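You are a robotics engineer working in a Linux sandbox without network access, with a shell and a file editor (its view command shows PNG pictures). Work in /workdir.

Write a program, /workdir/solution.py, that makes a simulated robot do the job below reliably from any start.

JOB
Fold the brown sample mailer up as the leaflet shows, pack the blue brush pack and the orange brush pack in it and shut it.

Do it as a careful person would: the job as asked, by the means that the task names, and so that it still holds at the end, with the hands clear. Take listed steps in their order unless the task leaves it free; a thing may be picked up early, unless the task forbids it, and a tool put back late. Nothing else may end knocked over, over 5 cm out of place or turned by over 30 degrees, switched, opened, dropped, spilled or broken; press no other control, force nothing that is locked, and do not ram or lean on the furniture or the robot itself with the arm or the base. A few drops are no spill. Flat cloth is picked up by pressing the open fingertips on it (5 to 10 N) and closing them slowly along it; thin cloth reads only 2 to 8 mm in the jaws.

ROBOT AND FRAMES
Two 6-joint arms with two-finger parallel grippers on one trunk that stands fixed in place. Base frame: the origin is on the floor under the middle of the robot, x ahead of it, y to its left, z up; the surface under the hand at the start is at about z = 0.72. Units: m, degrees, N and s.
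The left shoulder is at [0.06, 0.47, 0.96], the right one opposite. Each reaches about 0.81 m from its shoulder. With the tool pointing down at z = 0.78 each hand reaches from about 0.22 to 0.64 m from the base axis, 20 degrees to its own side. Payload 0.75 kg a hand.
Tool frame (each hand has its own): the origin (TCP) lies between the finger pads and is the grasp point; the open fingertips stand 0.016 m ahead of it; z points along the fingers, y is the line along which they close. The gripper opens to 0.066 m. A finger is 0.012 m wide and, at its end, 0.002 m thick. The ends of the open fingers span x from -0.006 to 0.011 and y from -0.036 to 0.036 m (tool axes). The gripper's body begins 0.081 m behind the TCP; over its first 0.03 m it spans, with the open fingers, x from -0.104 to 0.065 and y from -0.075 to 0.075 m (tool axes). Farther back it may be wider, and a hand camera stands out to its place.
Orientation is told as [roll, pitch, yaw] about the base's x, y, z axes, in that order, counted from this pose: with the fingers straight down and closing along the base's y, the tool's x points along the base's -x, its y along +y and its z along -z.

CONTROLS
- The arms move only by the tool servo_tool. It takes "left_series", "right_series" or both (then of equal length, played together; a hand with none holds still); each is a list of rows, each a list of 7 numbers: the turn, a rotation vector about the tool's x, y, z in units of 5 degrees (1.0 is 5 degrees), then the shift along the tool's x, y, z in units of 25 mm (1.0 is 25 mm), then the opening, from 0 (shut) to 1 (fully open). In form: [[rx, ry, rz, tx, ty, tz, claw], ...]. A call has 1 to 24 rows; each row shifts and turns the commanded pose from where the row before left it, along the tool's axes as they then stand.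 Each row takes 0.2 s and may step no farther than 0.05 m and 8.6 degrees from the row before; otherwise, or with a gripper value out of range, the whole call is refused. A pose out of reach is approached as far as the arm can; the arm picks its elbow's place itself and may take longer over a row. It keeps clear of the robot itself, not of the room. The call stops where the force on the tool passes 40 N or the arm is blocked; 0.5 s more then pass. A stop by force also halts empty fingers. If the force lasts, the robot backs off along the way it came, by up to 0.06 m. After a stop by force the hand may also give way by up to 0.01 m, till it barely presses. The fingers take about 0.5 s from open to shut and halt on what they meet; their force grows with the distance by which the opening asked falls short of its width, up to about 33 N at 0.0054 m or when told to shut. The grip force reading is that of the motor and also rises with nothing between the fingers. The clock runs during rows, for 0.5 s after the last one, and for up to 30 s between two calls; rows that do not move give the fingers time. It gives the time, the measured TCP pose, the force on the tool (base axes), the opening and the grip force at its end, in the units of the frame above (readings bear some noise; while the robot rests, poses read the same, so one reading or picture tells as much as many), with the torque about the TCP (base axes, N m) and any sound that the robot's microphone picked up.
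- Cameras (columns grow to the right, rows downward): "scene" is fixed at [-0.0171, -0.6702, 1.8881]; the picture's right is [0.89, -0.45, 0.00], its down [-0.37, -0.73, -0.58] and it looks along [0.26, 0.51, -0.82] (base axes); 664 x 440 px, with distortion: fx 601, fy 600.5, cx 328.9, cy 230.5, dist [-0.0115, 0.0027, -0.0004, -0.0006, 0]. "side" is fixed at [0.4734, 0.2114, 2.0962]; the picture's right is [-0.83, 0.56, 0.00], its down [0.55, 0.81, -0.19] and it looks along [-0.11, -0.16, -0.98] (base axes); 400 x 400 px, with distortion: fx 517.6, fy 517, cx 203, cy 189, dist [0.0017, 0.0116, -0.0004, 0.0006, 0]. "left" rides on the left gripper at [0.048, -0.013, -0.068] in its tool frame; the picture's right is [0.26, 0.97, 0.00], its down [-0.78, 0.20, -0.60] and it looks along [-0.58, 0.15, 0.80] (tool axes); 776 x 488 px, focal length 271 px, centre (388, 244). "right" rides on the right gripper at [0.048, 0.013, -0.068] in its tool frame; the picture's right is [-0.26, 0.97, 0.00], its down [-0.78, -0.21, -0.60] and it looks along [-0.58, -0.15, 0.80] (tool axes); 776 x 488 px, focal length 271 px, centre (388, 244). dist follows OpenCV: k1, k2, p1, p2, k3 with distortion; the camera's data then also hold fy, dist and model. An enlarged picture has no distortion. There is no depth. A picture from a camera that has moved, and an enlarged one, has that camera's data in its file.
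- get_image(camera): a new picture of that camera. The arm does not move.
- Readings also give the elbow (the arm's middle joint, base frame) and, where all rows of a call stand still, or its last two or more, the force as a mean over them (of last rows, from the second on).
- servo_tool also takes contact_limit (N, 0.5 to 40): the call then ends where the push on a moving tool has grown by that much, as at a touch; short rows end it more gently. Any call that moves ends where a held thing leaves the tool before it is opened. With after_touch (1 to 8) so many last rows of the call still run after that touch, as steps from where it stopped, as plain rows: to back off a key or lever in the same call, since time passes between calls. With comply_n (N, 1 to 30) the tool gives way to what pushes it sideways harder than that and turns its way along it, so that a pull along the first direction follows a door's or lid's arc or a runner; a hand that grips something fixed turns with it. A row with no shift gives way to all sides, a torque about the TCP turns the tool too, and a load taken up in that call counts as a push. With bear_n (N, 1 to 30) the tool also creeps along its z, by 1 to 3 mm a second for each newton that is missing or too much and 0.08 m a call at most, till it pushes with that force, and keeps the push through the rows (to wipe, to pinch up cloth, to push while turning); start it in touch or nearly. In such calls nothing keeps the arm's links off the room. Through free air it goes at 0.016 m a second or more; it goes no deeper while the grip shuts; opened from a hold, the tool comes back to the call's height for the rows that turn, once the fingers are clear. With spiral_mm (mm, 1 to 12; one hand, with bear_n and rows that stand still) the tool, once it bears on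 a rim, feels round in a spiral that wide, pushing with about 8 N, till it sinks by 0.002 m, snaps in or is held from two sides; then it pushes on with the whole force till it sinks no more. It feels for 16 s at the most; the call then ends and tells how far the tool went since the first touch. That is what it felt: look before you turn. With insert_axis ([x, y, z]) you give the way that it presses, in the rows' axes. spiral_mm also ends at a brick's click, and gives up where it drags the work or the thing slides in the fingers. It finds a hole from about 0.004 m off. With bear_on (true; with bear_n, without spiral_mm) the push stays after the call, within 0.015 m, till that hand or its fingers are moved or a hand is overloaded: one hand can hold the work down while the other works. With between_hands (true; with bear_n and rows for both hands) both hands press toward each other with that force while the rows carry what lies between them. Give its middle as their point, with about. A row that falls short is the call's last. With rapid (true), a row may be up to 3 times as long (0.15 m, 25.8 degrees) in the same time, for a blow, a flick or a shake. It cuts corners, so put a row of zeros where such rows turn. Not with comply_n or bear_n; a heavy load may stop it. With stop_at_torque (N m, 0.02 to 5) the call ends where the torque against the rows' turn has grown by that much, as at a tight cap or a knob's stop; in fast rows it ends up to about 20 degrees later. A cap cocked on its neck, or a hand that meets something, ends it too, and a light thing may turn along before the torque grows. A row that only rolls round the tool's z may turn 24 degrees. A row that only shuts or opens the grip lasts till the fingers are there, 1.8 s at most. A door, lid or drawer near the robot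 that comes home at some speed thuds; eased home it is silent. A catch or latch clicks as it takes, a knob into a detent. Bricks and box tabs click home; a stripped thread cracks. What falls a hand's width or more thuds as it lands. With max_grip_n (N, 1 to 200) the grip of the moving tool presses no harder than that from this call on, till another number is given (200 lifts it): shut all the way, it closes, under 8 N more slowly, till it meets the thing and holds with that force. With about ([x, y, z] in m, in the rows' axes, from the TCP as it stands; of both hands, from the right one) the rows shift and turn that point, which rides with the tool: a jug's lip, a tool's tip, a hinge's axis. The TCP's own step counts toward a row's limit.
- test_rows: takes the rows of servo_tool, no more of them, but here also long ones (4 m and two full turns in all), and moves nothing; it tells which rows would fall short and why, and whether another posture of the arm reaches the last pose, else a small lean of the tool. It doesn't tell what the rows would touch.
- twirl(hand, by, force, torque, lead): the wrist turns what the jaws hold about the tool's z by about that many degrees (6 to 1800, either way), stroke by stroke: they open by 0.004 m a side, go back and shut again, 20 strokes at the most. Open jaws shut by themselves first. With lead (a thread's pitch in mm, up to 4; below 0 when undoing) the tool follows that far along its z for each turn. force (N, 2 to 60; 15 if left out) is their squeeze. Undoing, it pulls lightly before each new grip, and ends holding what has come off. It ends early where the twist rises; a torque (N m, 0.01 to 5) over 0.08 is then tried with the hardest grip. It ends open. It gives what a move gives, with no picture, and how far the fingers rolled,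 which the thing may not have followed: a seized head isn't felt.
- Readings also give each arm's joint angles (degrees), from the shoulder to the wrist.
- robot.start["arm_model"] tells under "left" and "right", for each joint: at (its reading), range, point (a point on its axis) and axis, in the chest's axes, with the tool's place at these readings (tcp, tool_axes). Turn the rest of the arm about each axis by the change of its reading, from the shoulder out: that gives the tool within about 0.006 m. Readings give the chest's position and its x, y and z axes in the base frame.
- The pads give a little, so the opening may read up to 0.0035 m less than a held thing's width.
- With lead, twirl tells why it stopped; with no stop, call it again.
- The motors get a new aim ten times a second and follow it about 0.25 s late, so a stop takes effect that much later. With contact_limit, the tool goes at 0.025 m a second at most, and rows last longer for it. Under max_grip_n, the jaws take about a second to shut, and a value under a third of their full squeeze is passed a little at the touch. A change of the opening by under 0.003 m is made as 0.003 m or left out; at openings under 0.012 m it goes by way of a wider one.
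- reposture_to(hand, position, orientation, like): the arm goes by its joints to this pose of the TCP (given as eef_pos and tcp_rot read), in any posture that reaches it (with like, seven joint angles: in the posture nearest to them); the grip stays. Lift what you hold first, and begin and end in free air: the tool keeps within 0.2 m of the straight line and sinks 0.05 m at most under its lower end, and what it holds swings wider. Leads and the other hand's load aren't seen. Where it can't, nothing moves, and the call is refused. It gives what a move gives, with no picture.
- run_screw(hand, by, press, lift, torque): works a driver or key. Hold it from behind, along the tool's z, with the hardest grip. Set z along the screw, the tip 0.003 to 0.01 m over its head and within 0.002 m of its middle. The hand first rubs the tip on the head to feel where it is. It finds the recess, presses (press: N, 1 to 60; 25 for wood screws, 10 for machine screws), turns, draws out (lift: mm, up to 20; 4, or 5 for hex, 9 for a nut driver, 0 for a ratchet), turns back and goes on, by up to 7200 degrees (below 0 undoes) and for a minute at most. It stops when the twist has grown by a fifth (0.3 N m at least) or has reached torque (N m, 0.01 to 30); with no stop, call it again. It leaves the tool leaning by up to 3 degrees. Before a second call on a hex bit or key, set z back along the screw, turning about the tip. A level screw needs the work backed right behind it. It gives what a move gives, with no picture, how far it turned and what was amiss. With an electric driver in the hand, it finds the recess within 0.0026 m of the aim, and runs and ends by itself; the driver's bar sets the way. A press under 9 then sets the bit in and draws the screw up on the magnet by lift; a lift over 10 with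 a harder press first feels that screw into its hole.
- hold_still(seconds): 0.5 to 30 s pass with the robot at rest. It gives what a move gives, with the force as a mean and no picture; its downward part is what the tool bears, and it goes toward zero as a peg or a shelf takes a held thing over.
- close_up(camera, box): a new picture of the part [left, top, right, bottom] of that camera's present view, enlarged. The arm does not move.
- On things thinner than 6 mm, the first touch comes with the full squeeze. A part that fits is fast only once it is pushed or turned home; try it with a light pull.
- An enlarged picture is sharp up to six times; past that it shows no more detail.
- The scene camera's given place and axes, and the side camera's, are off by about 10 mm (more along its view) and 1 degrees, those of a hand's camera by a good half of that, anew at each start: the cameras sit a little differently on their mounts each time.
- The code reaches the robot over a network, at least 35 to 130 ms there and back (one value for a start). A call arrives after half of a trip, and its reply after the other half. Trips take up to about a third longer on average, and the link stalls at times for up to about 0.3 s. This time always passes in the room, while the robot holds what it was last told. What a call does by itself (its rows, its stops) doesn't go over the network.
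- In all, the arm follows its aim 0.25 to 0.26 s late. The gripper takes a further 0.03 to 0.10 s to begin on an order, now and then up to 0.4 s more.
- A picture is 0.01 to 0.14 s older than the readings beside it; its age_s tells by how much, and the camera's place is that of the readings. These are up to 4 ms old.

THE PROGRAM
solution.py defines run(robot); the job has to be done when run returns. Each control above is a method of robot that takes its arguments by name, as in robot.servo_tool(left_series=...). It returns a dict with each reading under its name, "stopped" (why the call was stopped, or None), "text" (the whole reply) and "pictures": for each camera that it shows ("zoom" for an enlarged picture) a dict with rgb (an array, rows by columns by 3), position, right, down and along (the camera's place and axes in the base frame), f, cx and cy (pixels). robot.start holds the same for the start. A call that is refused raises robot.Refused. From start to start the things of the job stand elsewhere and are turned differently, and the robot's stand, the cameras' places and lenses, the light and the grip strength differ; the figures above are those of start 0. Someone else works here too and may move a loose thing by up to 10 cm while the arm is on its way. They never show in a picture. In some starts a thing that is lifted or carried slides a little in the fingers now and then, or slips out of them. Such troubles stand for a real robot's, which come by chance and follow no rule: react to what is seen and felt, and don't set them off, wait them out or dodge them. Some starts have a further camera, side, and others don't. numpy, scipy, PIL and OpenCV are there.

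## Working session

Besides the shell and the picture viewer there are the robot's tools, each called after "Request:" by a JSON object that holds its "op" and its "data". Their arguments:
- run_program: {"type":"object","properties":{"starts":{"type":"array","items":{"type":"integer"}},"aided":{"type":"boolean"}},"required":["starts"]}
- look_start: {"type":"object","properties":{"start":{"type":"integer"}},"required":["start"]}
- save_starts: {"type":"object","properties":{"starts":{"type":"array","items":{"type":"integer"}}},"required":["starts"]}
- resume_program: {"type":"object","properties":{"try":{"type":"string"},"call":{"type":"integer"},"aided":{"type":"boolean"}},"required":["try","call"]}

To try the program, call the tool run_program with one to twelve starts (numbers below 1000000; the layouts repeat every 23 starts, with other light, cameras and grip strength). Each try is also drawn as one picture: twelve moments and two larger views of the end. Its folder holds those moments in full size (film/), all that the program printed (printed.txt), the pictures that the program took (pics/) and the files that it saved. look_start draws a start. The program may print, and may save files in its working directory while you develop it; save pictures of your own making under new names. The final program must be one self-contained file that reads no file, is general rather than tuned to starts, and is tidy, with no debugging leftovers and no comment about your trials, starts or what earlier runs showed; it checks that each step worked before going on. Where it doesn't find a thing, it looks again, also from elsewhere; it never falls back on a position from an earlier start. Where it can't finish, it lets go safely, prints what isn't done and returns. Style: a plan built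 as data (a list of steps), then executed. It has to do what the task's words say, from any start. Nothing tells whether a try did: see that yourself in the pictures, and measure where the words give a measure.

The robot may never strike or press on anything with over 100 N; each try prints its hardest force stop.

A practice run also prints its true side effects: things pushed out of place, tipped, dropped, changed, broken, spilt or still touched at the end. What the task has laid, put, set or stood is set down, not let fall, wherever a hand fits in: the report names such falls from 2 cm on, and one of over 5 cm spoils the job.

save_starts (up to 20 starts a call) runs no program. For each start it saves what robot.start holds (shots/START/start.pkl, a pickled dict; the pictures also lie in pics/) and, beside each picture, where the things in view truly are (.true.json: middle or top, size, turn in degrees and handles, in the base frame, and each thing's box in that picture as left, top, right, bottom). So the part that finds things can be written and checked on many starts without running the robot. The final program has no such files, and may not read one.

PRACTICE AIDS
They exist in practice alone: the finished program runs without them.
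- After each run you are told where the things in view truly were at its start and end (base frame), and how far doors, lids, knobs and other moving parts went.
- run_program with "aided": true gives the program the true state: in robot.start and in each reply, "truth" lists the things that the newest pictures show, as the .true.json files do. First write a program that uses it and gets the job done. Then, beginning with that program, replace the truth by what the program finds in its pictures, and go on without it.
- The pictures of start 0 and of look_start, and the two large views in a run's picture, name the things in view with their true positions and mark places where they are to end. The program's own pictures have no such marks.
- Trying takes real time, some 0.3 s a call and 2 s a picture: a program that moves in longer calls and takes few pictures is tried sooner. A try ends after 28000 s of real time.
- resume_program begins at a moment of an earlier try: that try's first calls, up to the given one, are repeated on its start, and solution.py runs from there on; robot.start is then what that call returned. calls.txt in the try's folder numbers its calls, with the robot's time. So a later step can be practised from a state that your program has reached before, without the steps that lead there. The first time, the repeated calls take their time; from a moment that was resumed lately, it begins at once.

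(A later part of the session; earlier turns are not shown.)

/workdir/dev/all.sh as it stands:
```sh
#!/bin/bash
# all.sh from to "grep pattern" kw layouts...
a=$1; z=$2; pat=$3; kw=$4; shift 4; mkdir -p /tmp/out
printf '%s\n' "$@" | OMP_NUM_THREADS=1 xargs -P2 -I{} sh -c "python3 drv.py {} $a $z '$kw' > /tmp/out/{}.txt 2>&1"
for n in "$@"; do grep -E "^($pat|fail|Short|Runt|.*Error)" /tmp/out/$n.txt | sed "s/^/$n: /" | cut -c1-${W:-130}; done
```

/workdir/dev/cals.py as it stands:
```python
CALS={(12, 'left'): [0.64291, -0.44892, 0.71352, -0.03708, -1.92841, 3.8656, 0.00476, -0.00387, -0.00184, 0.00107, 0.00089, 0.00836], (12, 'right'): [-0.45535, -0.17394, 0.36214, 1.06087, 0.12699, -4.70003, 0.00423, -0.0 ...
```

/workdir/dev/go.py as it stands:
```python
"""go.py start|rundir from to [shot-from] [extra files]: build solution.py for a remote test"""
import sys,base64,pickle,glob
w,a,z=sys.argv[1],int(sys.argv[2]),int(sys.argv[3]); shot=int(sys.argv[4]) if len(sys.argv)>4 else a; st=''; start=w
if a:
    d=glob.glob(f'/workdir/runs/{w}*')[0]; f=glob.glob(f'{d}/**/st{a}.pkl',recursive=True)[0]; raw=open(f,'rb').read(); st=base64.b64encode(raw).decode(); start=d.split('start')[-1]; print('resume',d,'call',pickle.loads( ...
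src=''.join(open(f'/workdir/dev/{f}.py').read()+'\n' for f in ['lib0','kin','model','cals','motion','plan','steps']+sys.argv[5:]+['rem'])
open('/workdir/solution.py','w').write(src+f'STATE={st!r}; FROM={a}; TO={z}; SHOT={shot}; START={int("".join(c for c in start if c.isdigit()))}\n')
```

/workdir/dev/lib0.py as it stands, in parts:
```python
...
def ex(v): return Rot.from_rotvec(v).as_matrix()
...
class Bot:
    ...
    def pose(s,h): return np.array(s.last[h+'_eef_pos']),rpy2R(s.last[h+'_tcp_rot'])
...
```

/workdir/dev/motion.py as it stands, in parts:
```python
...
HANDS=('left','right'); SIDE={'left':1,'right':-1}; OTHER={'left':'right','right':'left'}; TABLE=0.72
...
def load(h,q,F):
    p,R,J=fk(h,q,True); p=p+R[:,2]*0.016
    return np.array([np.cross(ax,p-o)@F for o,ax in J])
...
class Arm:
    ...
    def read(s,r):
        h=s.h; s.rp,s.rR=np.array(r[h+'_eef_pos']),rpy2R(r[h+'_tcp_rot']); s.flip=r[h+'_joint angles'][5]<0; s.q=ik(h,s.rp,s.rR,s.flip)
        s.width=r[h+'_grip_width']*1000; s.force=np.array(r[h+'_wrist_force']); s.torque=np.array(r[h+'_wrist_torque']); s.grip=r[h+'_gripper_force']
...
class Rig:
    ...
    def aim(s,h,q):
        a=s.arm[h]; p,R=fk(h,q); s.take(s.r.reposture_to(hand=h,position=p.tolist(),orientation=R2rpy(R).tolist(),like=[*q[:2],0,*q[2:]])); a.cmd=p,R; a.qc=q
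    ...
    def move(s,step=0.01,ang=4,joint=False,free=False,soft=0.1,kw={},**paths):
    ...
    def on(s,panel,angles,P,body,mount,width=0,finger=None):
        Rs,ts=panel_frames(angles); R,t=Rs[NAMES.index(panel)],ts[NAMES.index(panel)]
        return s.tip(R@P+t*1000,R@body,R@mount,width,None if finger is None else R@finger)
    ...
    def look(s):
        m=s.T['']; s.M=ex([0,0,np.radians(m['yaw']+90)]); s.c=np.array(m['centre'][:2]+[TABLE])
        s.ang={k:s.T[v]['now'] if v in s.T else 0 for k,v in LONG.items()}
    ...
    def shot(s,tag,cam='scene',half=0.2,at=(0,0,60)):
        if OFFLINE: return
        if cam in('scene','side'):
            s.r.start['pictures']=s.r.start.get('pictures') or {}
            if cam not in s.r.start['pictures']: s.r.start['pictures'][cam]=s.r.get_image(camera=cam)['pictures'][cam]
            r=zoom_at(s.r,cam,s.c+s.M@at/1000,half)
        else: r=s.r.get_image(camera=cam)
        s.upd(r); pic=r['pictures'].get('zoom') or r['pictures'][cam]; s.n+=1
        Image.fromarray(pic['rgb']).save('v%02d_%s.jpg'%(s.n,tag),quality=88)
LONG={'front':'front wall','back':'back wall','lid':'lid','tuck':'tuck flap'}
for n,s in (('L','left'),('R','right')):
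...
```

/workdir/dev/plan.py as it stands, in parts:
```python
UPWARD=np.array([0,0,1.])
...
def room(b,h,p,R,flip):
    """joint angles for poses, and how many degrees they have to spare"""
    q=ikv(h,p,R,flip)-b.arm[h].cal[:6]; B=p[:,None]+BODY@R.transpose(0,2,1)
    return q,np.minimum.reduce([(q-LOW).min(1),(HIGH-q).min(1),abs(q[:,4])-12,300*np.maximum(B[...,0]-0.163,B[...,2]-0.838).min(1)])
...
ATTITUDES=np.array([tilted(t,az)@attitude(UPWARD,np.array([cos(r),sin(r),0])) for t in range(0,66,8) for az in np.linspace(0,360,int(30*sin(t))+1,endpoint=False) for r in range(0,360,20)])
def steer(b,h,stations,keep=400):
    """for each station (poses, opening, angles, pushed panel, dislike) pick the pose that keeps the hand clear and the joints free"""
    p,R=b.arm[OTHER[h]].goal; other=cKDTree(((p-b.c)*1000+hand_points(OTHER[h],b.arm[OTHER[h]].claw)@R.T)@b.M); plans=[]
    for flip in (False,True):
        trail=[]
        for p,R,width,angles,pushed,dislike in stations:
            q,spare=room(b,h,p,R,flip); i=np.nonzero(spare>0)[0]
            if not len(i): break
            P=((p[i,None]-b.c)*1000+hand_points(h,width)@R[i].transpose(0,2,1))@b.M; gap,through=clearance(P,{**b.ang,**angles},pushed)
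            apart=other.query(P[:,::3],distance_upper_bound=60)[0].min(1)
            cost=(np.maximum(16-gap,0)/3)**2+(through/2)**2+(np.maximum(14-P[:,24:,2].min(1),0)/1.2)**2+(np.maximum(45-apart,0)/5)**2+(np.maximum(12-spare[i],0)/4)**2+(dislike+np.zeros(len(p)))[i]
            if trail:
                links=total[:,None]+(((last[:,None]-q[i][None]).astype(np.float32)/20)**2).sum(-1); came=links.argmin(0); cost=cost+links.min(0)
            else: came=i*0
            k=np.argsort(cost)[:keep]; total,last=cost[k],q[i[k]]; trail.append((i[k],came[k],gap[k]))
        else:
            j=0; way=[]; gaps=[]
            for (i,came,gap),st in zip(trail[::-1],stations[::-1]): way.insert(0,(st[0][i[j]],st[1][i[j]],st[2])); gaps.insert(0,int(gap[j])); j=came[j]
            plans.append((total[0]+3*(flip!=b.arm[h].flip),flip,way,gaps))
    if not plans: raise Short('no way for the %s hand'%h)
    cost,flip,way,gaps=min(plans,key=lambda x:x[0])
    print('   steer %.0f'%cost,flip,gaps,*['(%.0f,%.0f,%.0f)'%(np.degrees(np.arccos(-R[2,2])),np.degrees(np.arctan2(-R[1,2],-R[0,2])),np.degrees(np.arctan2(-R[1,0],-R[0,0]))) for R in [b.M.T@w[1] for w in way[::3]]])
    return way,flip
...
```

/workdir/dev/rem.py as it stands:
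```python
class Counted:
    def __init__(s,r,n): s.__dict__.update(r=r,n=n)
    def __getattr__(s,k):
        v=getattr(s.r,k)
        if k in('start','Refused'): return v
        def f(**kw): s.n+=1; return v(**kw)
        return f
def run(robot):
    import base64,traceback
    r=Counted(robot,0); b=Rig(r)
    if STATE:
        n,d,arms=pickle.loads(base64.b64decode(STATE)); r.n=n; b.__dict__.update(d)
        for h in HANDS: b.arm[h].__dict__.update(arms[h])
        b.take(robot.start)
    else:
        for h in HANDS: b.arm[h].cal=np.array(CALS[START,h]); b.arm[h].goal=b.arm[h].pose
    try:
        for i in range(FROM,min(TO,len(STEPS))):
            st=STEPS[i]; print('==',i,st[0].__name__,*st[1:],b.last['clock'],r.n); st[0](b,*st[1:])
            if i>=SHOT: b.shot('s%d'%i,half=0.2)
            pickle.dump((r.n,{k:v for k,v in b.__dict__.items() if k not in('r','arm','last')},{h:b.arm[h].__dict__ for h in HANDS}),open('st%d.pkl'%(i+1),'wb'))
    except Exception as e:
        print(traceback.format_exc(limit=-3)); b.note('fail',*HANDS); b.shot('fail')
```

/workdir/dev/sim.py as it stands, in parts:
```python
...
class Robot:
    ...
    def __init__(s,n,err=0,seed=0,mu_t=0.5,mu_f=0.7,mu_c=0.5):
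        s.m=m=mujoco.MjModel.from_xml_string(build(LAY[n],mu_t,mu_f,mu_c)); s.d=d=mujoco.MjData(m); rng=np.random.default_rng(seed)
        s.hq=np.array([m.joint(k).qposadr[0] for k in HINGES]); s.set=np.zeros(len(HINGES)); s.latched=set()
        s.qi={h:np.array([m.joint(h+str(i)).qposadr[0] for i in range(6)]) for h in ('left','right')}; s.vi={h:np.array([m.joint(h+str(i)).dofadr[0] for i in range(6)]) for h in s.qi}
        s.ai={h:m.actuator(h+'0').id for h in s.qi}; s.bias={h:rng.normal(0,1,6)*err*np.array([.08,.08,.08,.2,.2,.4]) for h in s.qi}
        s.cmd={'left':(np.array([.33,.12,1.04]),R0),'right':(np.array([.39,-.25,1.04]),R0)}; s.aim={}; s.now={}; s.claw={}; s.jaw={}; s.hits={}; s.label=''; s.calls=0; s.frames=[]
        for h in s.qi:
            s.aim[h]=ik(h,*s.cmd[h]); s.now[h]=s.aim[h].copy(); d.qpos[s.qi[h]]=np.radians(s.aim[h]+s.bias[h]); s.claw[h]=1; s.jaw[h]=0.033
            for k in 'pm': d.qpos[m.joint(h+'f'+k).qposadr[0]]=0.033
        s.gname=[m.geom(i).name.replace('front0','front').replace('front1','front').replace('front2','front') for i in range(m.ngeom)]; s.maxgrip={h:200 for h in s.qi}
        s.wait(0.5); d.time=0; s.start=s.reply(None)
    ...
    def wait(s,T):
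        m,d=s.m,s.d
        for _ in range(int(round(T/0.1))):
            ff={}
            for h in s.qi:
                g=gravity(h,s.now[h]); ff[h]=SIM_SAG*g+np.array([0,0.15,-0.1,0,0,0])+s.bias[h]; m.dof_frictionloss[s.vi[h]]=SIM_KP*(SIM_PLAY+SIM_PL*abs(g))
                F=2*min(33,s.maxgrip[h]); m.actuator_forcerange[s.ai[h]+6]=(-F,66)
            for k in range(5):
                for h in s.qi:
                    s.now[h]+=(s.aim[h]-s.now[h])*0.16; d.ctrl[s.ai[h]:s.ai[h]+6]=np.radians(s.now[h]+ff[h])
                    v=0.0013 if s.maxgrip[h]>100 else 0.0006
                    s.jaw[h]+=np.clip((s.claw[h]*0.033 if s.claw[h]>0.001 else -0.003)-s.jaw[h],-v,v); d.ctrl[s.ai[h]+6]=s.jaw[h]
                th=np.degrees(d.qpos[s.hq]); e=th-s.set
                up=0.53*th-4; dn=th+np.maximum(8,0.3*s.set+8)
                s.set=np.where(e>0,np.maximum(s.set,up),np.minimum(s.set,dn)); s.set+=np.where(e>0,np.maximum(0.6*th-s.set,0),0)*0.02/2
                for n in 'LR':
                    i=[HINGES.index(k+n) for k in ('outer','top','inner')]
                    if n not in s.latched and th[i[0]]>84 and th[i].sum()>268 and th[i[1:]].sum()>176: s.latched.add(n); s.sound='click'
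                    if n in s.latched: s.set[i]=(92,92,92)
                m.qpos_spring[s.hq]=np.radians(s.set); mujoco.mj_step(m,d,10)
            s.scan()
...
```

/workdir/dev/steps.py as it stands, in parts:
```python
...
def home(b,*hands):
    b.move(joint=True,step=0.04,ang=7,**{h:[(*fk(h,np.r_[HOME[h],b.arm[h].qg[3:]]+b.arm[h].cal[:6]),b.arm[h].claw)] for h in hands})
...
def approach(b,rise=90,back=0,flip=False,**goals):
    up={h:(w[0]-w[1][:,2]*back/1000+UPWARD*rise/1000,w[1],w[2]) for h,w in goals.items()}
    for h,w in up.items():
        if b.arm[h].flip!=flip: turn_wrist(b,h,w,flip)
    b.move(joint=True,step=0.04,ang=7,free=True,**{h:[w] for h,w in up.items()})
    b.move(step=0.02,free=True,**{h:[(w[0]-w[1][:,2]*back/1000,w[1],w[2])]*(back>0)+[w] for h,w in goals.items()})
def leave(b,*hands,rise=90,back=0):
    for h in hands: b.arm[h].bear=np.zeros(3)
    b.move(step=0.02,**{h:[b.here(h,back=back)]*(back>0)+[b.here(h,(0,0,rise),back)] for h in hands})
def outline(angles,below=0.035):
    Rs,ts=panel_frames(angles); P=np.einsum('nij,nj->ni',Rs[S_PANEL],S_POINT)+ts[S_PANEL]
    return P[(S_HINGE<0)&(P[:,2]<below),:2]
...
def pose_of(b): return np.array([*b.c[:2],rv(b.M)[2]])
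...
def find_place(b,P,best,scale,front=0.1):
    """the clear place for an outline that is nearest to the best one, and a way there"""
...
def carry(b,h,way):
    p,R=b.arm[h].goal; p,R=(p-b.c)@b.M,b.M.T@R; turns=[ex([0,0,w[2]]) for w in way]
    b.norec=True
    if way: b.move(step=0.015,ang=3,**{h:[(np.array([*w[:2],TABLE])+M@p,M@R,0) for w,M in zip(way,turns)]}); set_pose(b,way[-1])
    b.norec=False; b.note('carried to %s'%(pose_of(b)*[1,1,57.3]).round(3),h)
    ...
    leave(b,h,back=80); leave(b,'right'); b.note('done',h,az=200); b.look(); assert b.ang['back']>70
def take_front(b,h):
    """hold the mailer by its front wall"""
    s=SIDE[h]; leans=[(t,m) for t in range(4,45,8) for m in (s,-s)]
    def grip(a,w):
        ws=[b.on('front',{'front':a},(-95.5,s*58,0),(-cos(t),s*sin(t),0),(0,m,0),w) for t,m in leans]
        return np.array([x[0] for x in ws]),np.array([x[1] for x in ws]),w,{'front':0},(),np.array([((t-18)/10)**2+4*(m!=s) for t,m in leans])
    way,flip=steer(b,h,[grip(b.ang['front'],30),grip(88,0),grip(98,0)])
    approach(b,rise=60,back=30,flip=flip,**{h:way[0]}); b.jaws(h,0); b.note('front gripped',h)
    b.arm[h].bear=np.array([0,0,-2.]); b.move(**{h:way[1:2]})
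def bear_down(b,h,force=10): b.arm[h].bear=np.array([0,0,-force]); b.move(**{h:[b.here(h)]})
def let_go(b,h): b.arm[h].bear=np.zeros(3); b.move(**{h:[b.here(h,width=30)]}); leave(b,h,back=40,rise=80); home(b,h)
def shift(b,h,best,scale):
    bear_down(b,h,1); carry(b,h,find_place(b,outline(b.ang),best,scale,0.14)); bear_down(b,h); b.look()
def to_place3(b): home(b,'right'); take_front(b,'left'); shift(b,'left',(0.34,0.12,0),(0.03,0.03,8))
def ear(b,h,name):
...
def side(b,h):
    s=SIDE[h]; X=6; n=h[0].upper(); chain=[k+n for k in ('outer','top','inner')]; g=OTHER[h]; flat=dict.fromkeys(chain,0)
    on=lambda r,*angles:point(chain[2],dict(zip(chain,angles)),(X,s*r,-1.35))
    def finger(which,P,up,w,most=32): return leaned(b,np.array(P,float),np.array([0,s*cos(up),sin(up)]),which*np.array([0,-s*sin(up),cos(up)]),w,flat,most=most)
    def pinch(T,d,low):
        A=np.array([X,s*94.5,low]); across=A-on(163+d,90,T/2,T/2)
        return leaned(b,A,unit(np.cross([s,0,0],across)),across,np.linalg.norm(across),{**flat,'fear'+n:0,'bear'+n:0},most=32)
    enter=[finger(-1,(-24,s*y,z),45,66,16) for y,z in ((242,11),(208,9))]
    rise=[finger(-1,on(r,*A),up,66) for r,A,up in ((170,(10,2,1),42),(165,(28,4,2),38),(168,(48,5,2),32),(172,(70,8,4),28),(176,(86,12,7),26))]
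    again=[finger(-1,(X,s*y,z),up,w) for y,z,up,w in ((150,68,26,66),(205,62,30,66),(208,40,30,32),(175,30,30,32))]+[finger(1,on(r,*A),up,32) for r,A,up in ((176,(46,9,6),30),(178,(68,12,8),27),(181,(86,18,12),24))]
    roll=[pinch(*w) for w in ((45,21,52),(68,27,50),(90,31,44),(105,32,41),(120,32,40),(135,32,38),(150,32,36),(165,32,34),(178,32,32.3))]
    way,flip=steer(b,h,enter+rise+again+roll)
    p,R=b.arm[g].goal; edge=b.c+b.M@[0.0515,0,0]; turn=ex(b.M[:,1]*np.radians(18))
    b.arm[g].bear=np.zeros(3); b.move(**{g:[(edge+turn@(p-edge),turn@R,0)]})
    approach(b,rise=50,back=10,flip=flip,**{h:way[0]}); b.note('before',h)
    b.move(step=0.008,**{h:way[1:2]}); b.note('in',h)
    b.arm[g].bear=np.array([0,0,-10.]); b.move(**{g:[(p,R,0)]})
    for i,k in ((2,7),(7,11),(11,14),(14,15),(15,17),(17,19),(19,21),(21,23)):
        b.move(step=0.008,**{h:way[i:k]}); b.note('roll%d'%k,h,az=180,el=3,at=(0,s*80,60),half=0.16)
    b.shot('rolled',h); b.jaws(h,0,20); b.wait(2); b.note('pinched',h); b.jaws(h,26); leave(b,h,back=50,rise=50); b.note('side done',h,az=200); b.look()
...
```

```bash
cd /workdir/dev; python3 - <<'E'
s=open('sim.py').read()
s=s.replace("s.latched=set()\n","s.latched=set(); s.worked=np.zeros(len(HINGES)); s.hj=np.array([m.joint(k).id for k in HINGES]); s.k0=m.jnt_stiffness[s.hj].copy()\n")
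s=s.replace("                for n in 'LR':\n","                s.worked=np.maximum(s.worked,th); m.jnt_stiffness[s.hj]=s.k0*(0.5+1.25*np.exp(-s.worked/30))\n                for n in 'LR':\n")
open('sim.py','w').write(s)
s=open('steps.py').read()
i=s.index("    enter=["); j=s.index("    way,flip=steer(b,h,enter")
s=s[:i]+'''    enter=[finger(-1,(-24,s*y,z),45,66,16) for y,z in ((241,13),(208,11))]
    rise=[finger(-1,on(r,*A),up,66) for r,A,up in ((172,(12,1,1),42),(168,(30,2,1),38),(170,(50,3,2),32),(174,(72,4,3),28),(180,(90,12,8),26))]
    again=[finger(-1,(X,s*y,z),up,w) for y,z,up,w in ((150,68,26,66),(215,54,30,66),(255,42,34,66),(252,31,36,32))]+[finger(1,(X,s*205,58),36,32)]+[finger(1,on(r,*A),up,w) for r,A,up,w in ((192,(48,3,2),32,36),(192,(70,6,4),27,42),(192,(88,12,8),22,46))]
    roll=[pinch(*w) for w in ((45,30,52),(68,31,50),(90,32,44),(105,32,41),(120,32,40),(135,32,38),(150,32,36),(165,32,34),(178,32,32.3))]
'''+s[j:]
s=s.replace("""    for i,k in ((2,7),(7,11),(11,14),(14,15),(15,17),(17,19),(19,21),(21,23)):
        b.move(step=0.008,**{h:way[i:k]});""","""    for i,k in ((2,7),(7,12),(12,15),(15,16),(16,18),(18,20),(20,22),(22,24)):
        if i==7: b.wait(2)
        b.move(step=0.016 if i==7 else 0.008,**{h:way[i:k]});""")
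s=s.replace("""    b.move(joint=True,step=0.04,ang=7,free=True,**{h:[w] for h,w in up.items()})
""","""    b.move(joint=True,step=0.04,ang=7,free=True,**{h:[w] for h,w in up.items()})
    for h in up:
        if np.linalg.norm(b.arm[h].pose[0]-up[h][0])>0.012: print('resync',h); b.aim(h,b.arm[h].qc)
""")
open('steps.py','w').write(s)
E
python3 drv.py 12 0 13 > /tmp/o.txt; grep -E "^(==|fail|ear done|off|done|carried|dragged)" /tmp/o.txt | cut -c1-120 | head -32;  sed -n '/== 10/,$p' /tmp/o.txt| cut -c1-200
```

```text
== 0 survey t=0 calls=1
== 1 drag t=2 calls=3
dragged [ 0.35   0.15  -8.001] l[  6 121   3] F[-5 -1 11] w0 r[  11 -214    3] F[ 4 -2  7] w0 topL=1 |m [-3 -9] 4 t0 R.t
== 2 front_wall t=20 calls=12
carried to [ 0.335  0.18  -2.   ] l[-56  45  44] F[0 0 0] w3 front=83 back=1 |m [-1  0] -0 t1 R.tipp>floor:7 R.tipm>floo
off l[-57  47  43] F[0 0 0] w40 front=83 back=0 fearL=0 fearR=0 |m [-2  2] 0 t0 L.tipp>front:36 L.tipm>front:41
== 3 back_wall t=78 calls=36
off l[41 84 52] F[0 0 0] w55 front=83 back=82 lid=3 fearL=0 bearL=11 bearR=1 |m [-2  0] 0 t0 L.finm>fearL:0 L.tipp>back:
done l[ 57 156 173] F[0 0 0] w55  |m [-2 -1] 0 t0 R.tipp>innerR:9 R.tipm>innerR:11
== 4 to_place3 t=170 calls=72
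carried to [0.34 0.12 0.  ] l[-54  59  44] F[0 0 0] w3 front=87 |m [-1  1] 0 t1 L.tipp>front:44 L.tipm>front:43
== 5 ear right back t=189 calls=81
ear done r[  15 -140  110] F[0 0 0] w0 bearR=82 |m [1 1] 0 t0 L.tipp>front:35 L.tipm>front:35 R.tipm>bearR:2
== 6 ear right front t=217 calls=90
ear done r[ -15 -140  110] F[0 0 0] w0 fearR=82 |m [-1  0] -0 t0 L.tipp>front:34 L.tipm>front:33 R.tipm>fearR:2
== 7 swap right t=243 calls=99
== 8 ear left back t=265 calls=109
ear done l[ 15 140 110] F[0 0 0] w0 bearL=80 |m [ 1 -1] -0 t0 R.tipp>front:33 R.tipm>front:33 L.tipp>bearL:2
== 9 ear left front t=282 calls=116
ear done l[-15 140 110] F[0 0 0] w0 fearL=84 |m [1 0] -0 t0 R.tipp>front:33 R.tipm>front:34 L.tipp>fearL:3
== 10 side left t=299 calls=123
== 11 swap left t=346 calls=142
== 12 side right t=370 calls=152
== 10 side left t=299 calls=123
   steer 61 True [20, 18, 23, 32, 40, 47, 30, 48, 54, 43, 30, 31, 39, 45, 36, 22, 18, 19, 11, 12, 12, 13, 10, 7] (45,90,0) (52,90,0) (64,90,0) (56,100,7) (58,99,7) (61,108,14) (42,143,17) (33,169,4)
before l[-24 218  36] F[0 0 0] w66 back=75 lid=2 |m [2 0] 0 t18 R.tipp>front:33 R.tipm>front:33
in l[-23 185  34] F[0 0 0] w66 outerL=1 innerL=1 |m [2 0] 0 t18 R.tipp>front:33 R.tipm>front:33 L.finp>innerL:1
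roll7 l[  6  73 116] F[0 1 0] w66 back=81 lid=3 fearL=89 bearL=89 outerL=89 topL=10 innerL=7 |m [ 0 -2] 0 t0 R.tipp>front:34 R.tipm>front:36 L.finp>innerL:1 L.tipp>innerL:2
roll12 l[  8 215  47] F[0 0 0] w32 back=83 fearL=84 bearL=80 outerL=49 topL=6 innerL=4 |m [-1 -2] 0 t0 R.tipp>front:33 R.tipm>front:33 L.tipp>innerL:2
roll15 l[ 6 96 77] F[0 1 0] w46 back=81 fearL=89 bearL=89 outerL=87 topL=12 innerL=9 |m [-1 -1] 0 t0 R.tipp>front:33 R.tipm>front:33 L.tipm>innerL:1
roll16 l[ 6 83 72] F[0 1 0] w47 fearL=90 bearL=90 outerL=91 topL=25 innerL=17 |m [-1 -2] 0 t0 R.tipp>front:33 R.tipm>front:33 L.tipm>innerL:1
roll18 l[ 7 76 58] F[0 1 1] w46 topL=58 innerL=30 |m [-2 -1] 0 t0 R.tipp>front:35 R.tipm>front:37 L.tipm>innerL:2
roll20 l[ 8 76 49] F[0 1 2] w38 back=82 topL=73 innerL=44 |m [-1 -2] 0 t0 R.tipp>front:35 R.tipm>front:35 L.tipp>outerL:2 L.tipm>innerL:2
roll22 l[ 8 82 39] F[0 1 3] w25 back=83 bearL=89 outerL=88 topL=89 innerL=61 |m [-1 -2] 0 t0 R.tipp>front:33 R.tipm>front:33 L.tipp>outerL:4 L.tipm>innerL:3
roll24 l[ 8 88 36] F[ 1 -1  5] w11 back=85 topL=95 innerL=82 |m [-1 -2] 0 t0 R.tipp>front:33 R.tipm>front:33 L.tipp>outerL:10 L.tipm>innerL:8
  ! click
pinched l[ 8 89 36] F[0 2 6] w9 fearL=89 innerL=86 |m [-1 -2] 0 t0 R.tipp>front:34 R.tipm>front:35 L.tipp>outerL:21 L.tipm>innerL:21
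side done l[-21  90 125] F[0 0 0] w26 outerL=90 topL=90 innerL=90 |m [-1 -2] 0 t0 R.tipp>front:33 R.tipm>front:33 L.tipp>outerL:12 L.tipm>innerL:13
== 11 swap left t=346 calls=142
   steer 8 False [15, 13, 11] (13,110,89)
front gripped l[-55  56  45] F[0 0 0] w3 front=84 |m [ 0 -3] -0 t1 L.tipp>front:41 L.tipm>front:40
== 12 side right t=370 calls=152
   steer 87 False [20, 18, 23, 30, 38, 46, 30, 46, 55, 44, 33, 34, 41, 36, 26, 18, 12, 11, 15, 21, 13, 13, 10, 7] (45,-90,0) (52,-90,0) (64,-90,0) (56,-90,0) (58,-90,0) (59,-90,0) (32,-121,-8) (33,-16
before r[ -24 -218   36] F[0 0 0] w66 front=89 back=84 outerR=2 |m [6 1] -0 t16 L.tipp>front:41 L.tipm>front:39
in r[ -24 -185   34] F[0 0 0] w66 outerR=3 topR=2 innerR=2 |m [6 1] -0 t16 L.tipp>front:39 L.tipm>front:37 R.tipm>innerR:2
roll7 r[  7 -74 116] F[ 0 -1  0] w66 front=88 fearR=89 bearR=89 outerR=88 topR=9 innerR=7 |m [0 3] 0 t0 L.tipp>front:36 L.tipm>front:37 R.tipm>innerR:2 R.finm>innerR:1
roll12 r[   6 -214   45] F[0 0 0] w32 fearR=84 bearR=82 outerR=48 topR=5 innerR=4 |m [0 3] 0 t0 L.tipp>front:35 L.tipm>front:35 R.tipm>innerR:2
roll15 r[  7 -96  78] F[ 0 -1  0] w46 fearR=89 bearR=88 outerR=85 topR=13 innerR=10 |m [0 3] 0 t0 L.tipp>front:33 L.tipm>front:33 R.tipp>innerR:1
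roll16 r[  7 -83  72] F[ 0 -1  0] w47 fearR=90 bearR=90 outerR=91 topR=22 innerR=16 |m [0 3] 0 t0 L.tipp>front:35 L.tipm>front:37 R.tipp>innerR:1
roll18 r[  7 -75  59] F[ 0 -1  1] w46 topR=56 innerR=28 |m [0 3] 0 t0 L.tipp>front:33 L.tipm>front:33 R.tipp>innerR:2
roll20 r[  7 -75  49] F[0 0 2] w38 topR=74 innerR=43 |m [0 3] 0 t0 L.tipp>front:33 L.tipm>front:33 R.tipp>innerR:2
roll22 r[  7 -81  41] F[ 0 -1  3] w25 bearR=89 outerR=88 topR=88 innerR=60 |m [0 3] 0 t0 L.tipp>front:34 L.tipm>front:35 R.tipm>outerR:3 R.tipp>innerR:4
roll24 r[  6 -87  36] F[1 3 2] w11 topR=95 innerR=84 |m [0 3] 0 t0 L.tipp>front:33 L.tipm>front:34 R.tipm>outerR:9 R.tipp>innerR:8
  ! click
pinched r[  5 -88  36] F[0 3 4] w9 fearR=89 innerR=87 |m [-1  3] 0 t0 L.tipp>front:34 L.tipm>front:35 R.tipm>outerR:20 R.tipp>innerR:22
side done r[-21 -90 125] F[0 0 0] w26 outerR=90 topR=90 innerR=90 |m [-1  3] 0 t0 L.tipp>front:33 L.tipm>front:34 R.tipm>outerR:11 R.tipp>innerR:15
```

```bash
cd /workdir/dev; python3 drv.py 5 0 13 > /tmp/o.txt; grep -E "^(==|fail|ear done|off|done|carried|dragged|side done|  !|.*Short|.*Error)" /tmp/o.txt | cut -c1-150; cat > /tmp/pick.py <<'E'
E
python3 - <<'E'
import pickle
for s in (5,12):
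    d=pickle.load(open(f'/workdir/shots/{s}/start.pkl','rb')); print(s,d['left_eef_pos'])
E
```

```text
== 0 survey t=0 calls=1
== 1 drag t=2 calls=3
dragged [  0.33    0.19  -28.002] l[ 12 114   3] F[ 0 -3  8] w0 r[  31 -134    3] F[ 3 -3  9] w0 topR=1 |m [  9 -12] 5 t0 R.tipp>outerR:10 R.tipm>oute
== 2 front_wall t=18 calls=12
carried to [ 0.325  0.18  -2.   ] l[-57  45  45] F[-1  0  0] w3 front=82 back=1 |m [-1  1] -0 t1 tuck>leaflet:8 R.tipp>floor:9 R.tipm>floor:17 L.tipp>
off l[-57  46  44] F[0 0 0] w40 front=83 back=0 fearL=0 fearR=0 |m [-3  1] -0 t0 L.tipp>front:51 L.tipm>front:51
== 3 back_wall t=78 calls=35
off l[41 84 52] F[0 0 0] w55 front=83 back=82 lid=3 fearL=0 bearL=11 bearR=1 |m [-2  0] 0 t0 L.finm>fearL:0 L.tipp>back:11 R.tipp>innerR:10 R.tipm>inn
done l[ 57 156 173] F[0 0 0] w55 topR=0 |m [-2 -1] 0 t0 R.tipp>innerR:9 R.tipm>innerR:11
== 4 to_place3 t=172 calls=71
Short: left joint limit [  42.   -6.  138. -171.  -35.  -58.]
fail l[ 59 157 173] F[0 0 0] w55 r[ 116 -310  441] F[0 0 0] w0  |m [0 0] -0 t0 
5 [0.4132, 0.1885, 0.9489]
12 [0.3329, 0.1228, 1.0441]
```

```bash
cd /workdir/dev; python3 - <<'E'
s=open('plan.py').read()
s=s.replace("def steer(b,h,stations,keep=400):","def steer(b,h,stations,keep=400,rigid=False):")
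s=s.replace("**2).sum(-1); came=","**2).sum(-1)+1e4*rigid*(trail[-1][0][:,None]!=i); came=")
open('plan.py','w').write(s)
s=open('steps.py').read()
s=s.replace("def take_front(b,h):","def take_front(b,h,route=()):")
s=s.replace("""    way,flip=steer(b,h,[grip(b.ang['front'],30),grip(88,0),grip(98,0)])
""","""    def later(c,M): p,R,*rest=grip(88,0); T=M@b.M.T; return c+(p-b.c)@T.T,T@R,0,dict.fromkeys(HINGES,0),(),0
    poses=[(np.array([*w[:2],TABLE]),ex([0,0,w[2]])) for w in [pose_of(b),*route[2::3]]]; c,M=poses[-1]
    way,flip=steer(b,h,[grip(b.ang['front'],30),grip(88,0)]+[later(*w) for w in poses]+[later(c+UPWARD*0.016,M@ex([0,0.31,0]))],rigid=True)
""")
s=s.replace("""def shift(b,h,best,scale):
    bear_down(b,h,1); carry(b,h,find_place(b,outline(b.ang),best,scale,0.14)); bear_down(b,h); b.look()
def to_place3(b): home(b,'right'); take_front(b,'left'); shift(b,'left',(0.34,0.12,0),(0.03,0.03,8))""",
"""def shift(b,h,best,scale):
    route=find_place(b,outline(b.ang),best,scale,0.14); take_front(b,h,route); carry(b,h,route); bear_down(b,h); b.look()
def to_place3(b): home(b,'right'); shift(b,'left',(0.345,0.12,0),(0.03,0.03,8))""")
open('steps.py','w').write(s)
s=open('rem.py').read()
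s=s.replace("        for h in HANDS: b.arm[h].cal=np.array(CALS[START,h])","        START=5 if abs(robot.start['left_eef_pos'][0]-0.4132)<0.002 else 12\n        for h in HANDS: b.arm[h].cal=np.array(CALS[START,h])")
open('rem.py','w').write(s)
E
./all.sh 4 13 "ear done|carried|side done|  !" "" 5 12; grep steer /tmp/out/5.txt | cut -c1-100
```

```text
5: Short: left joint limit [  42.   -6.  138. -171.  -35.  -58.]
5: fail l[ 59 157 173] F[0 0 0] w55 r[ 116 -310  441] F[0 0 0] w0  |m [0 0] -0 t0 
12: carried to [0.345 0.12  0.   ] l[-53  58  44] F[0 0 0] w3 front=88 outerR=1 |m [0 2] 0 t1 L.tipp>front:51 L.tipm>front:59
12: ear done r[  15 -140  110] F[0 0 0] w0 bearR=82 |m [0 1] 0 t0 L.tipp>front:35 L.tipm>front:35 R.tipm>bearR:3
12: ear done r[ -15 -140  110] F[0 0 0] w0 fearR=82 |m [0 0] -0 t0 L.tipp>front:34 L.tipm>front:35 R.tipm>fearR:2
12: ear done l[ 15 140 110] F[0 0 0] w0 bearL=81 |m [ 1 -1] -0 t0 R.tipp>front:33 R.tipm>front:33 L.tipp>bearL:2
12: ear done l[-15 140 110] F[0 0 0] w0 fearL=83 |m [1 0] -0 t0 R.tipp>front:33 R.tipm>front:34 L.tipp>fearL:3
12:   ! click
12: side done l[-21  90 125] F[0 0 0] w26 outerL=90 topL=90 innerL=90 fearR=80 |m [-7 -5] 1 t0 R.tipp>front:34 R.tipm>front:33 R.f
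12:   ! click
12: side done r[-21 -90 125] F[0 0 0] w26 outerR=90 topR=90 innerR=90 |m [-2  3] 0 t0 L.tipp>front:33 L.tipm>front:34 R.tipm>outer
   steer 10 True [55, 44, 63, 63, 63, 90] (14,119,89) (12,98,88)
```

```bash
cd /workdir/dev; python3 - <<'E'
s=open('plan.py').read()
s=s.replace("""            q,spare=room(b,h,p,R,flip); i=""","""            q,spare=room(b,h,p,R,flip)
            if len(trail) in (0,len(stations)-1): spare=np.minimum(spare,room(b,h,p+UPWARD*0.07-R[:,:,2]*0.035,R,flip)[1])
            i=""")
open('plan.py','w').write(s)
E
./all.sh 4 13 "ear done|carried|side done|  !" "" 5 12; grep steer /tmp/out/5.txt | cut -c1-100;  python3 go.py 12 0 13 9
```

```text
5: carried to [ 0.325  0.13  -6.   ] l[-53  58  44] F[0 0 0] w3 front=88 outerR=1 |m [0 2] 0 t1 L.tipp>front:58 L.tipm>front:45
5: ear done r[  15 -140  110] F[0 0 0] w0 bearR=81 |m [1 1] 0 t0 L.tipp>front:35 L.tipm>front:35 R.tipm>bearR:2
5: ear done r[ -15 -140  110] F[0 0 0] w0 fearR=80 |m [0 0] -0 t0 L.tipp>front:33 L.tipm>front:33 R.tipp>fearR:2
5: ear done l[ 15 140 110] F[0 0 0] w0 bearL=81 |m [ 1 -1] -0 t0 R.tipp>front:33 R.tipm>front:33 L.tipp>bearL:2
5: ear done l[-15 140 110] F[0 0 0] w0 fearL=84 |m [1 0] 0 t0 R.tipp>front:34 R.tipm>front:36 L.tipp>fearL:3
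5:   ! click
5: side done l[-21  90 125] F[0 0 0] w26 outerL=90 topL=90 innerL=90 |m [-1 -2] 0 t0 R.tipp>front:34 R.tipm>front:35 L.tipp>outerL
5:   ! click
5: side done r[-21 -90 125] F[0 0 0] w26 topR=90 innerR=90 |m [-2  3] 0 t0 L.tipp>front:33 L.tipm>front:33 R.tipm>outerR:11 R.tipp
12: carried to [0.345 0.12  0.   ] l[-53  58  44] F[0 0 0] w3 front=88 outerR=1 |m [0 2] 0 t1 L.tipp>front:51 L.tipm>front:59
12: ear done r[  15 -140  110] F[0 0 0] w0 bearR=82 |m [0 1] 0 t0 L.tipp>front:35 L.tipm>front:35 R.tipm>bearR:3
12: ear done r[ -15 -140  110] F[0 0 0] w0 fearR=82 |m [0 0] -0 t0 L.tipp>front:34 L.tipm>front:35 R.tipm>fearR:2
12: ear done l[ 15 140 110] F[0 0 0] w0 bearL=80 |m [ 1 -1] -0 t0 R.tipp>front:33 R.tipm>front:33 L.tipp>bearL:2
12: ear done l[-15 140 110] F[0 0 0] w0 fearL=84 |m [1 0] -0 t0 R.tipp>front:33 R.tipm>front:34 L.tipp>fearL:3
12:   ! click
12: side done l[-21  90 125] F[0 0 0] w26 outerL=90 topL=90 innerL=90 |m [-1 -2] 0 t0 R.tipp>front:33 R.tipm>front:33 L.tipp>outer
12:   ! click
12: side done r[-21 -90 125] F[0 0 0] w26 outerR=90 topR=90 innerR=90 |m [-1  3] 0 t0 L.tipp>front:33 L.tipm>front:34 R.tipm>outer
   steer 12 True [51, 42, 57, 57, 57, 84] (29,102,86) (28,92,87)
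   steer 49 False [41, 20, 19, 20, 20, 20, 20, 17, 13, 8, 1, 10, 13, 15, 14, 38] (48,-94,-151) (48,-
   steer 22 False [31, 25, 21, 22, 22, 23, 24, 21, 15, 15, 6, 15, 17, 24, 28, 54] (64,-53,112) (56,-
   steer 14 False [25, 28, 60, 87] (21,-107,-88) (25,-53,-96)
   steer 18 True [40, 18, 19, 20, 16, 19, 16, 16, 14, 12, 5, 14, 15, 16, 14, 45] (48,94,151) (48,94,
   steer 7 True [41, 21, 17, 26, 28, 31, 23, 14, 15, 15, 13, 15, 13, 18, 31, 54] (56,72,-156) (48,78
   steer 62 True [20, 18, 23, 32, 40, 47, 30, 48, 54, 43, 30, 31, 39, 45, 36, 22, 18, 19, 11, 12, 12
   steer 8 False [15, 13, 63, 90] (13,111,89) (20,38,93)
   steer 98 True [20, 18, 23, 30, 39, 46, 30, 47, 55, 44, 33, 34, 41, 45, 32, 13, 11, 11, 11, 13, 13
```

```bash
cd /workdir/dev; python3 - <<'E'
s=open('motion.py').read()
s=s.replace("""        Image.fromarray(pic['rgb']).save('v%02d_%s.jpg'%(s.n,tag),quality=88)
""","""        Image.fromarray(pic['rgb']).save('v%02d_%s_%s.png'%(s.n,tag,cam))
        pickle.dump(dict(pic={k:v for k,v in pic.items() if k!='rgb'},T=s.T,cam=cam,q={h:a.q for h,a in s.arm.items()},cal={h:a.cal for h,a in s.arm.items()},w={h:a.width for h,a in s.arm.items()},c=s.c,M=s.M),open('v%02d_%s_%s.pkl'%(s.n,tag,cam),'wb'))
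""")
open('motion.py','w').write(s)
s=open('rem.py').read()
s=s.replace("if i>=SHOT: b.shot('s%d'%i,half=0.2)","for cam in ('scene',*HANDS)*(i>=SHOT): b.shot('s%d'%i,cam,half=0.28 if i>2 else 0.4)")
open('rem.py','w').write(s)
E
python3 go.py 12 0 13 0
```

```text
(no output)
```

Request:
{"op": "run_program", "data": {"starts": [12,5], "aided": true}}

```text
start 12: the program ran to its end; ended at 54 s after 28 calls; force stops 0; side effects: none; picture: runs/041_start12/film.png
truly, at the start (base frame, m): brown sample mailer middle [0.359, 0.101, 0.721], turned -59.0 degrees; blue brush pack middle [0.473, -0.228, 0.733], turned -70.0 degrees; brown sample mailer inside top [0.362, 0.103, 0.723], turned -59.0 degrees; orange brush pack middle [0.398, -0.256, 0.733], turned -70.0 degrees; black sample tray middle [0.435, -0.242, 0.724], turned -160.0 degrees; brown sample mailer front wall middle [0.288, 0.058, 0.721], turned to 0.0 degrees (shut 90.0, open 0.0); brown sample mailer left outer wall middle [0.295, 0.208, 0.721], turned to -0.0 degrees (shut 90.0, open 0.0); brown sample mailer back wall middle [0.43, 0.143, 0.721], turned to -0.0 degrees (shut 90.0, open 0.0); brown sample mailer left front ear middle [0.231, 0.155, 0.721], turned to -0.0 degrees (shut 90.0, open 0.0); brown sample mailer left back ear middle [0.371, 0.239, 0.721], turned to 0.0 degrees (shut 90.0, open 0.0); brown sample mailer left wall top middle [0.277, 0.238, 0.721], turned to -0.0 degrees (shut 90.0, open 0.0); brown sample mailer right outer wall middle [0.423, -0.007, 0.721], turned to -0.0 degrees (shut 90.0, open 0.0); brown sample mailer right front ear middle [0.347, -0.038, 0.721], turned to -0.0 degrees (shut 90.0, open 0.0); brown sample mailer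 left inner wall middle [0.259, 0.267, 0.721], turned to -0.0 degrees (shut 90.0, open 0.0); brown sample mailer right back ear middle [0.487, 0.046, 0.721], turned to 0.0 degrees (shut 90.0, open 0.0); brown sample mailer right inner wall middle [0.459, -0.066, 0.721], turned to -0.0 degrees (shut 90.0, open 0.0)
truly, at the end (base frame, m): brown sample mailer middle [0.36, 0.145, 0.722], turned -81.0 degrees; blue brush pack middle [0.473, -0.228, 0.733], turned -70.0 degrees; brown sample mailer inside top [0.364, 0.145, 0.723], turned -81.0 degrees; orange brush pack middle [0.398, -0.256, 0.733], turned -70.0 degrees; brown sample mailer front wall middle [0.278, 0.133, 0.726], turned to 8.2 degrees (shut 90.0, open 0.0); brown sample mailer left front ear middle [0.263, 0.244, 0.726], turned to 0.1 degrees (shut 90.0, open 0.0); brown sample mailer right inner wall middle [0.389, -0.047, 0.722], turned to 0.1 degrees (shut 90.0, open 0.0); brown sample mailer right wall top middle [0.384, -0.013, 0.722], turned to -0.1 degrees (shut 90.0, open 0.0); brown sample mailer right front ear middle [0.296, 0.022, 0.726], turned to 0.0 degrees (shut 90.0, open 0.0); brown sample mailer right outer wall middle [0.378, 0.021, 0.722], turned to 0.0 degrees (shut 90.0, open 0.0); brown sample mailer left outer wall middle [0.341, 0.268, 0.722], turned to 0.1 degrees (shut 90.0, open 0.0); brown sample mailer left wall top middle [0.336, 0.303, 0.722], turned to 0.5 degrees (shut 90.0, open 0.0); brown sample mailer right back ear middle [0.457, 0.046, 0.722], turned to 0.0 degrees (shut 90.0, open 0.0); brown sample mailer back wall middle [0.442, 0.157, 0.722], turned to -0.0 degrees (shut 90.0, open 0.0); brown sample mailer left inner wall middle [0.331, 0.337, 0.722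], turned to -0.0 degrees (shut 90.0, open 0.0); brown sample mailer left back ear middle [0.424, 0.268, 0.722], turned to 0.1 degrees (shut 90.0, open 0.0)
truly, parts that move: brown sample mailer front wall turns from 90 (shut) to 0 (open) degrees: 0 at the start, 0 to 8.2 on the way, 8.2 at the end; brown sample mailer left outer wall turns from 90 (shut) to 0 (open) degrees: -0 at the start, -0 to 0.1 on the way, 0.1 at the end; brown sample mailer back wall turns from 90 (shut) to 0 (open) degrees: -0 at the start, -0 to -0 on the way, -0 at the end; brown sample mailer left front ear turns from 90 (shut) to 0 (open) degrees: -0 at the start, -0 to 0.1 on the way, 0.1 at the end; brown sample mailer left back ear turns from 90 (shut) to 0 (open) degrees: 0 at the start, 0 to 0.1 on the way, 0.1 at the end; brown sample mailer left wall top turns from 90 (shut) to 0 (open) degrees: -0 at the start, -0 to 0.6 on the way, 0.5 at the end; brown sample mailer right outer wall turns from 90 (shut) to 0 (open) degrees: -0 at the start, -0 to -0 on the way, 0 at the end; brown sample mailer right front ear turns from 90 (shut) to 0 (open) degrees: -0 at the start, -0 to -0 on the way, 0 at the end
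== 0 survey 0.0 0
== 1 drag 2.9 5
dragged [ 0.35   0.15  -8.001] l[  1 122   4] F[-7 -2 11] w0 r[   6 -216    1] F[3 2 1] w0  |m [19 -7] 17 t0 
== 2 front_wall 23.2 17
   steer 6 False [25, 21, 22, 19, 16, 11] (2,-180,90) (22,0,90)
pressed [ 3.  -1.   3.6] [-58.   -0.9   0.7] l[-79  -1   2] F[ 2 -5 14] w61  |m [0 0] 0 t0 
bite [ 0.9 -0.5  3.7] [-54.    0.2   1. ] l[-78   0   2] F[ 2 -1 11] w55  |m [-2  1] 0 t0 
rolled [-19.5   5.4  13.9] [-19.5   5.4  13.9] l[-71   5  14] F[-1  2  2] w0 front=8 |m [-7  5] 0 t0 
let go l[-56   6  49] F[-1  0 -2] w66  |m [-7  5] 0 t0 
Traceback (most recent call last):
  File "solution.py", line 568, in run
    st=STEPS[i]; print('==',i,st[0].__name__,*st[1:],b.last['clock'],r.n); st[0](b,*st[1:])
                                                                           ~~~~~^^^^^^^^^^^
  File "solution.py", line 468, in front_wall
    lever(b,h,'front',(-51.5,0),(-1,0),53.5); b.move(step=0.02,ang=6,**{h:[b.tip((-87,Y,55),(-0.1,0,1),(0,1,0),66)]}); b.look(); assert b.ang['front']>12; hold(b,14,right=b.tip((22,-55,9),(-0.12,-0.6,0.79),(0.6,1,0))); stand_up(b,h,(-51.5,Y),(-1,0),62.4,(0,1,0))
                                                                                                                                        ^^^^^^^^^^^^^^^^^
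AssertionError

fail l[-80  39  57] F[ 2 -4 -2] w66 r[ -66 -192   74] F[ 2  0 -1] w0  |m [0 0] 0 t0

start 5: the program ran to its end; ended at 51 s after 28 calls; force stops 0; side effects: none; picture: runs/041_start5/film.png
truly, at the start (base frame, m): brown sample mailer middle [0.321, 0.132, 0.721], turned -107.0 degrees; blue brush pack middle [0.418, -0.19, 0.733], turned 144.0 degrees; brown sample mailer inside top [0.325, 0.131, 0.723], turned -107.0 degrees; orange brush pack middle [0.465, -0.126, 0.733], turned 144.0 degrees; brown sample mailer left back ear middle [0.432, 0.216, 0.721], turned to 0.0 degrees (shut 90.0, open 0.0); brown sample mailer back wall middle [0.401, 0.108, 0.721], turned to -0.0 degrees (shut 90.0, open 0.0); brown sample mailer left outer wall middle [0.358, 0.252, 0.721], turned to -0.0 degrees (shut 90.0, open 0.0); brown sample mailer left lid wing middle [0.509, 0.185, 0.721], turned to 0.0 degrees (shut 90.0, open 0.0); brown sample mailer left wall top middle [0.368, 0.285, 0.721], turned to -0.0 degrees (shut 90.0, open 0.0); brown sample mailer lid middle [0.478, 0.084, 0.721], turned to -0.0 degrees (shut 90.0, open 0.0); brown sample mailer left inner wall middle [0.378, 0.318, 0.721], turned to -0.0 degrees (shut 90.0, open 0.0); brown sample mailer left front ear middle [0.276, 0.264, 0.721], turned to -0.0 degrees (shut 90.0, open 0.0); brown sample mailer right inner wall middle [0.265, -0.053, 0.721], turned to -0.0 degrees (shut 90.0, open 0.0); brown sample mailer front wall middle [0.242, 0.157, 0.721], turned to 0.0 degrees (shut 90.0, open 0.0); black sample tray middle [0.441, -0.158, 0.724], turned 54.0 degrees; brown sample mailer right wall top middle [0.275, -0.021, 0.721], turned to -0.0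 degrees (shut 90.0, open 0.0)
truly, at the end (base frame, m): brown sample mailer middle [0.324, 0.184, 0.722], turned -113.0 degrees; blue brush pack middle [0.418, -0.19, 0.733], turned 144.0 degrees; brown sample mailer inside top [0.328, 0.183, 0.723], turned -113.0 degrees; orange brush pack middle [0.465, -0.126, 0.733], turned 144.0 degrees; brown sample mailer front wall middle [0.248, 0.216, 0.722], turned to 0.1 degrees (shut 90.0, open 0.0); brown sample mailer right outer wall middle [0.275, 0.069, 0.722], turned to 0.1 degrees (shut 90.0, open 0.0); brown sample mailer left front ear middle [0.293, 0.32, 0.722], turned to 0.0 degrees (shut 90.0, open 0.0); brown sample mailer right wall top middle [0.262, 0.037, 0.722], turned to 0.5 degrees (shut 90.0, open 0.0); brown sample mailer right back ear middle [0.355, 0.049, 0.722], turned to 0.1 degrees (shut 90.0, open 0.0); brown sample mailer right inner wall middle [0.248, 0.006, 0.722], turned to -0.0 degrees (shut 90.0, open 0.0); brown sample mailer left outer wall middle [0.373, 0.299, 0.722], turned to 0.0 degrees (shut 90.0, open 0.0); brown sample mailer right front ear middle [0.205, 0.112, 0.722], turned to 0.0 degrees (shut 90.0, open 0.0); brown sample mailer left wall top middle [0.387, 0.331, 0.722], turned to 0.4 degrees (shut 90.0, open 0.0); brown sample mailer back wall middle [0.401, 0.152, 0.722], turned to -0.0 degrees (shut 90.0, open 0.0); brown sample mailer right lid wing middle [0.434, 0.023, 0.722], turned to 0.0 degrees (shut 90.0, open 0.0); brown sample mailer left inner wall middle [0.4, 0.362, 0.722], turned to -0.0 degrees (shut 90.0, open 0.0)
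truly, parts that move: brown sample mailer left back ear turns from 90 (shut) to 0 (open) degrees: 0 at the start, 0 to 0 on the way, 0 at the end; brown sample mailer back wall turns from 90 (shut) to 0 (open) degrees: -0 at the start, -0 to -0 on the way, -0 at the end; brown sample mailer left outer wall turns from 90 (shut) to 0 (open) degrees: -0 at the start, -0 to -0 on the way, 0 at the end; brown sample mailer left lid wing turns from 90 (shut) to 0 (open) degrees: 0 at the start, 0 to 0 on the way, 0 at the end; brown sample mailer left wall top turns from 90 (shut) to 0 (open) degrees: -0 at the start, -0 to 0.4 on the way, 0.4 at the end; brown sample mailer lid turns from 90 (shut) to 0 (open) degrees: -0 at the start, -0 to -0 on the way, -0 at the end; brown sample mailer left inner wall turns from 90 (shut) to 0 (open) degrees: -0 at the start, -0 to -0 on the way, -0 at the end; brown sample mailer left front ear turns from 90 (shut) to 0 (open) degrees: -0 at the start, -0 to -0 on the way, 0 at the end
== 0 survey 0.0 0
== 1 drag 2.7 5
dragged [  0.33    0.19  -28.002] l[  8 120   4] F[-4 -2  8] w0 r[  32 -134    3] F[  4 -10  10] w0  |m [ 6 -8] 6 t0 
== 2 front_wall 21.9 18
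   steer 94 False [25, 21, 20, 17, 14, 10] (2,-180,90) (23,21,93)
pressed [ 2.9 -0.3  4.4] [-57.2  -0.3   1.8] l[-79   0   3] F[-1  0 13] w60  |m [ 1 -1] 0 t0 
bite [ 1.9 -0.5  4.2] [-55.9  -1.1   1.8] l[-78  -1   3] F[ 2  0 11] w58  |m [ 0 -1] 0 t0 
rolled [-18.9   2.   18.2] [-18.9   2.   18.2] l[-70   2  18] F[-2  0  2] w0  |m [-8  0] 0 t0 
let go l[-53   6  52] F[ 0  0 -2] w66  |m [-8  0] 0 t0 
Traceback (most recent call last):
  File "solution.py", line 568, in run
    st=STEPS[i]; print('==',i,st[0].__name__,*st[1:],b.last['clock'],r.n); st[0](b,*st[1:])
                                                                           ~~~~~^^^^^^^^^^^
  File "solution.py", line 468, in front_wall
    lever(b,h,'front',(-51.5,0),(-1,0),53.5); b.move(step=0.02,ang=6,**{h:[b.tip((-87,Y,55),(-0.1,0,1),(0,1,0),66)]}); b.look(); assert b.ang['front']>12; hold(b,14,right=b.tip((22,-55,9),(-0.12,-0.6,0.79),(0.6,1,0))); stand_up(b,h,(-51.5,Y),(-1,0),62.4,(0,1,0))
                                                                                                                                        ^^^^^^^^^^^^^^^^^
AssertionError

fail l[-77  46  56] F[ 3  0 -1] w66 r[  12 -120   77] F[ 0  1 -1] w0  |m [0 0] 0 t0
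```

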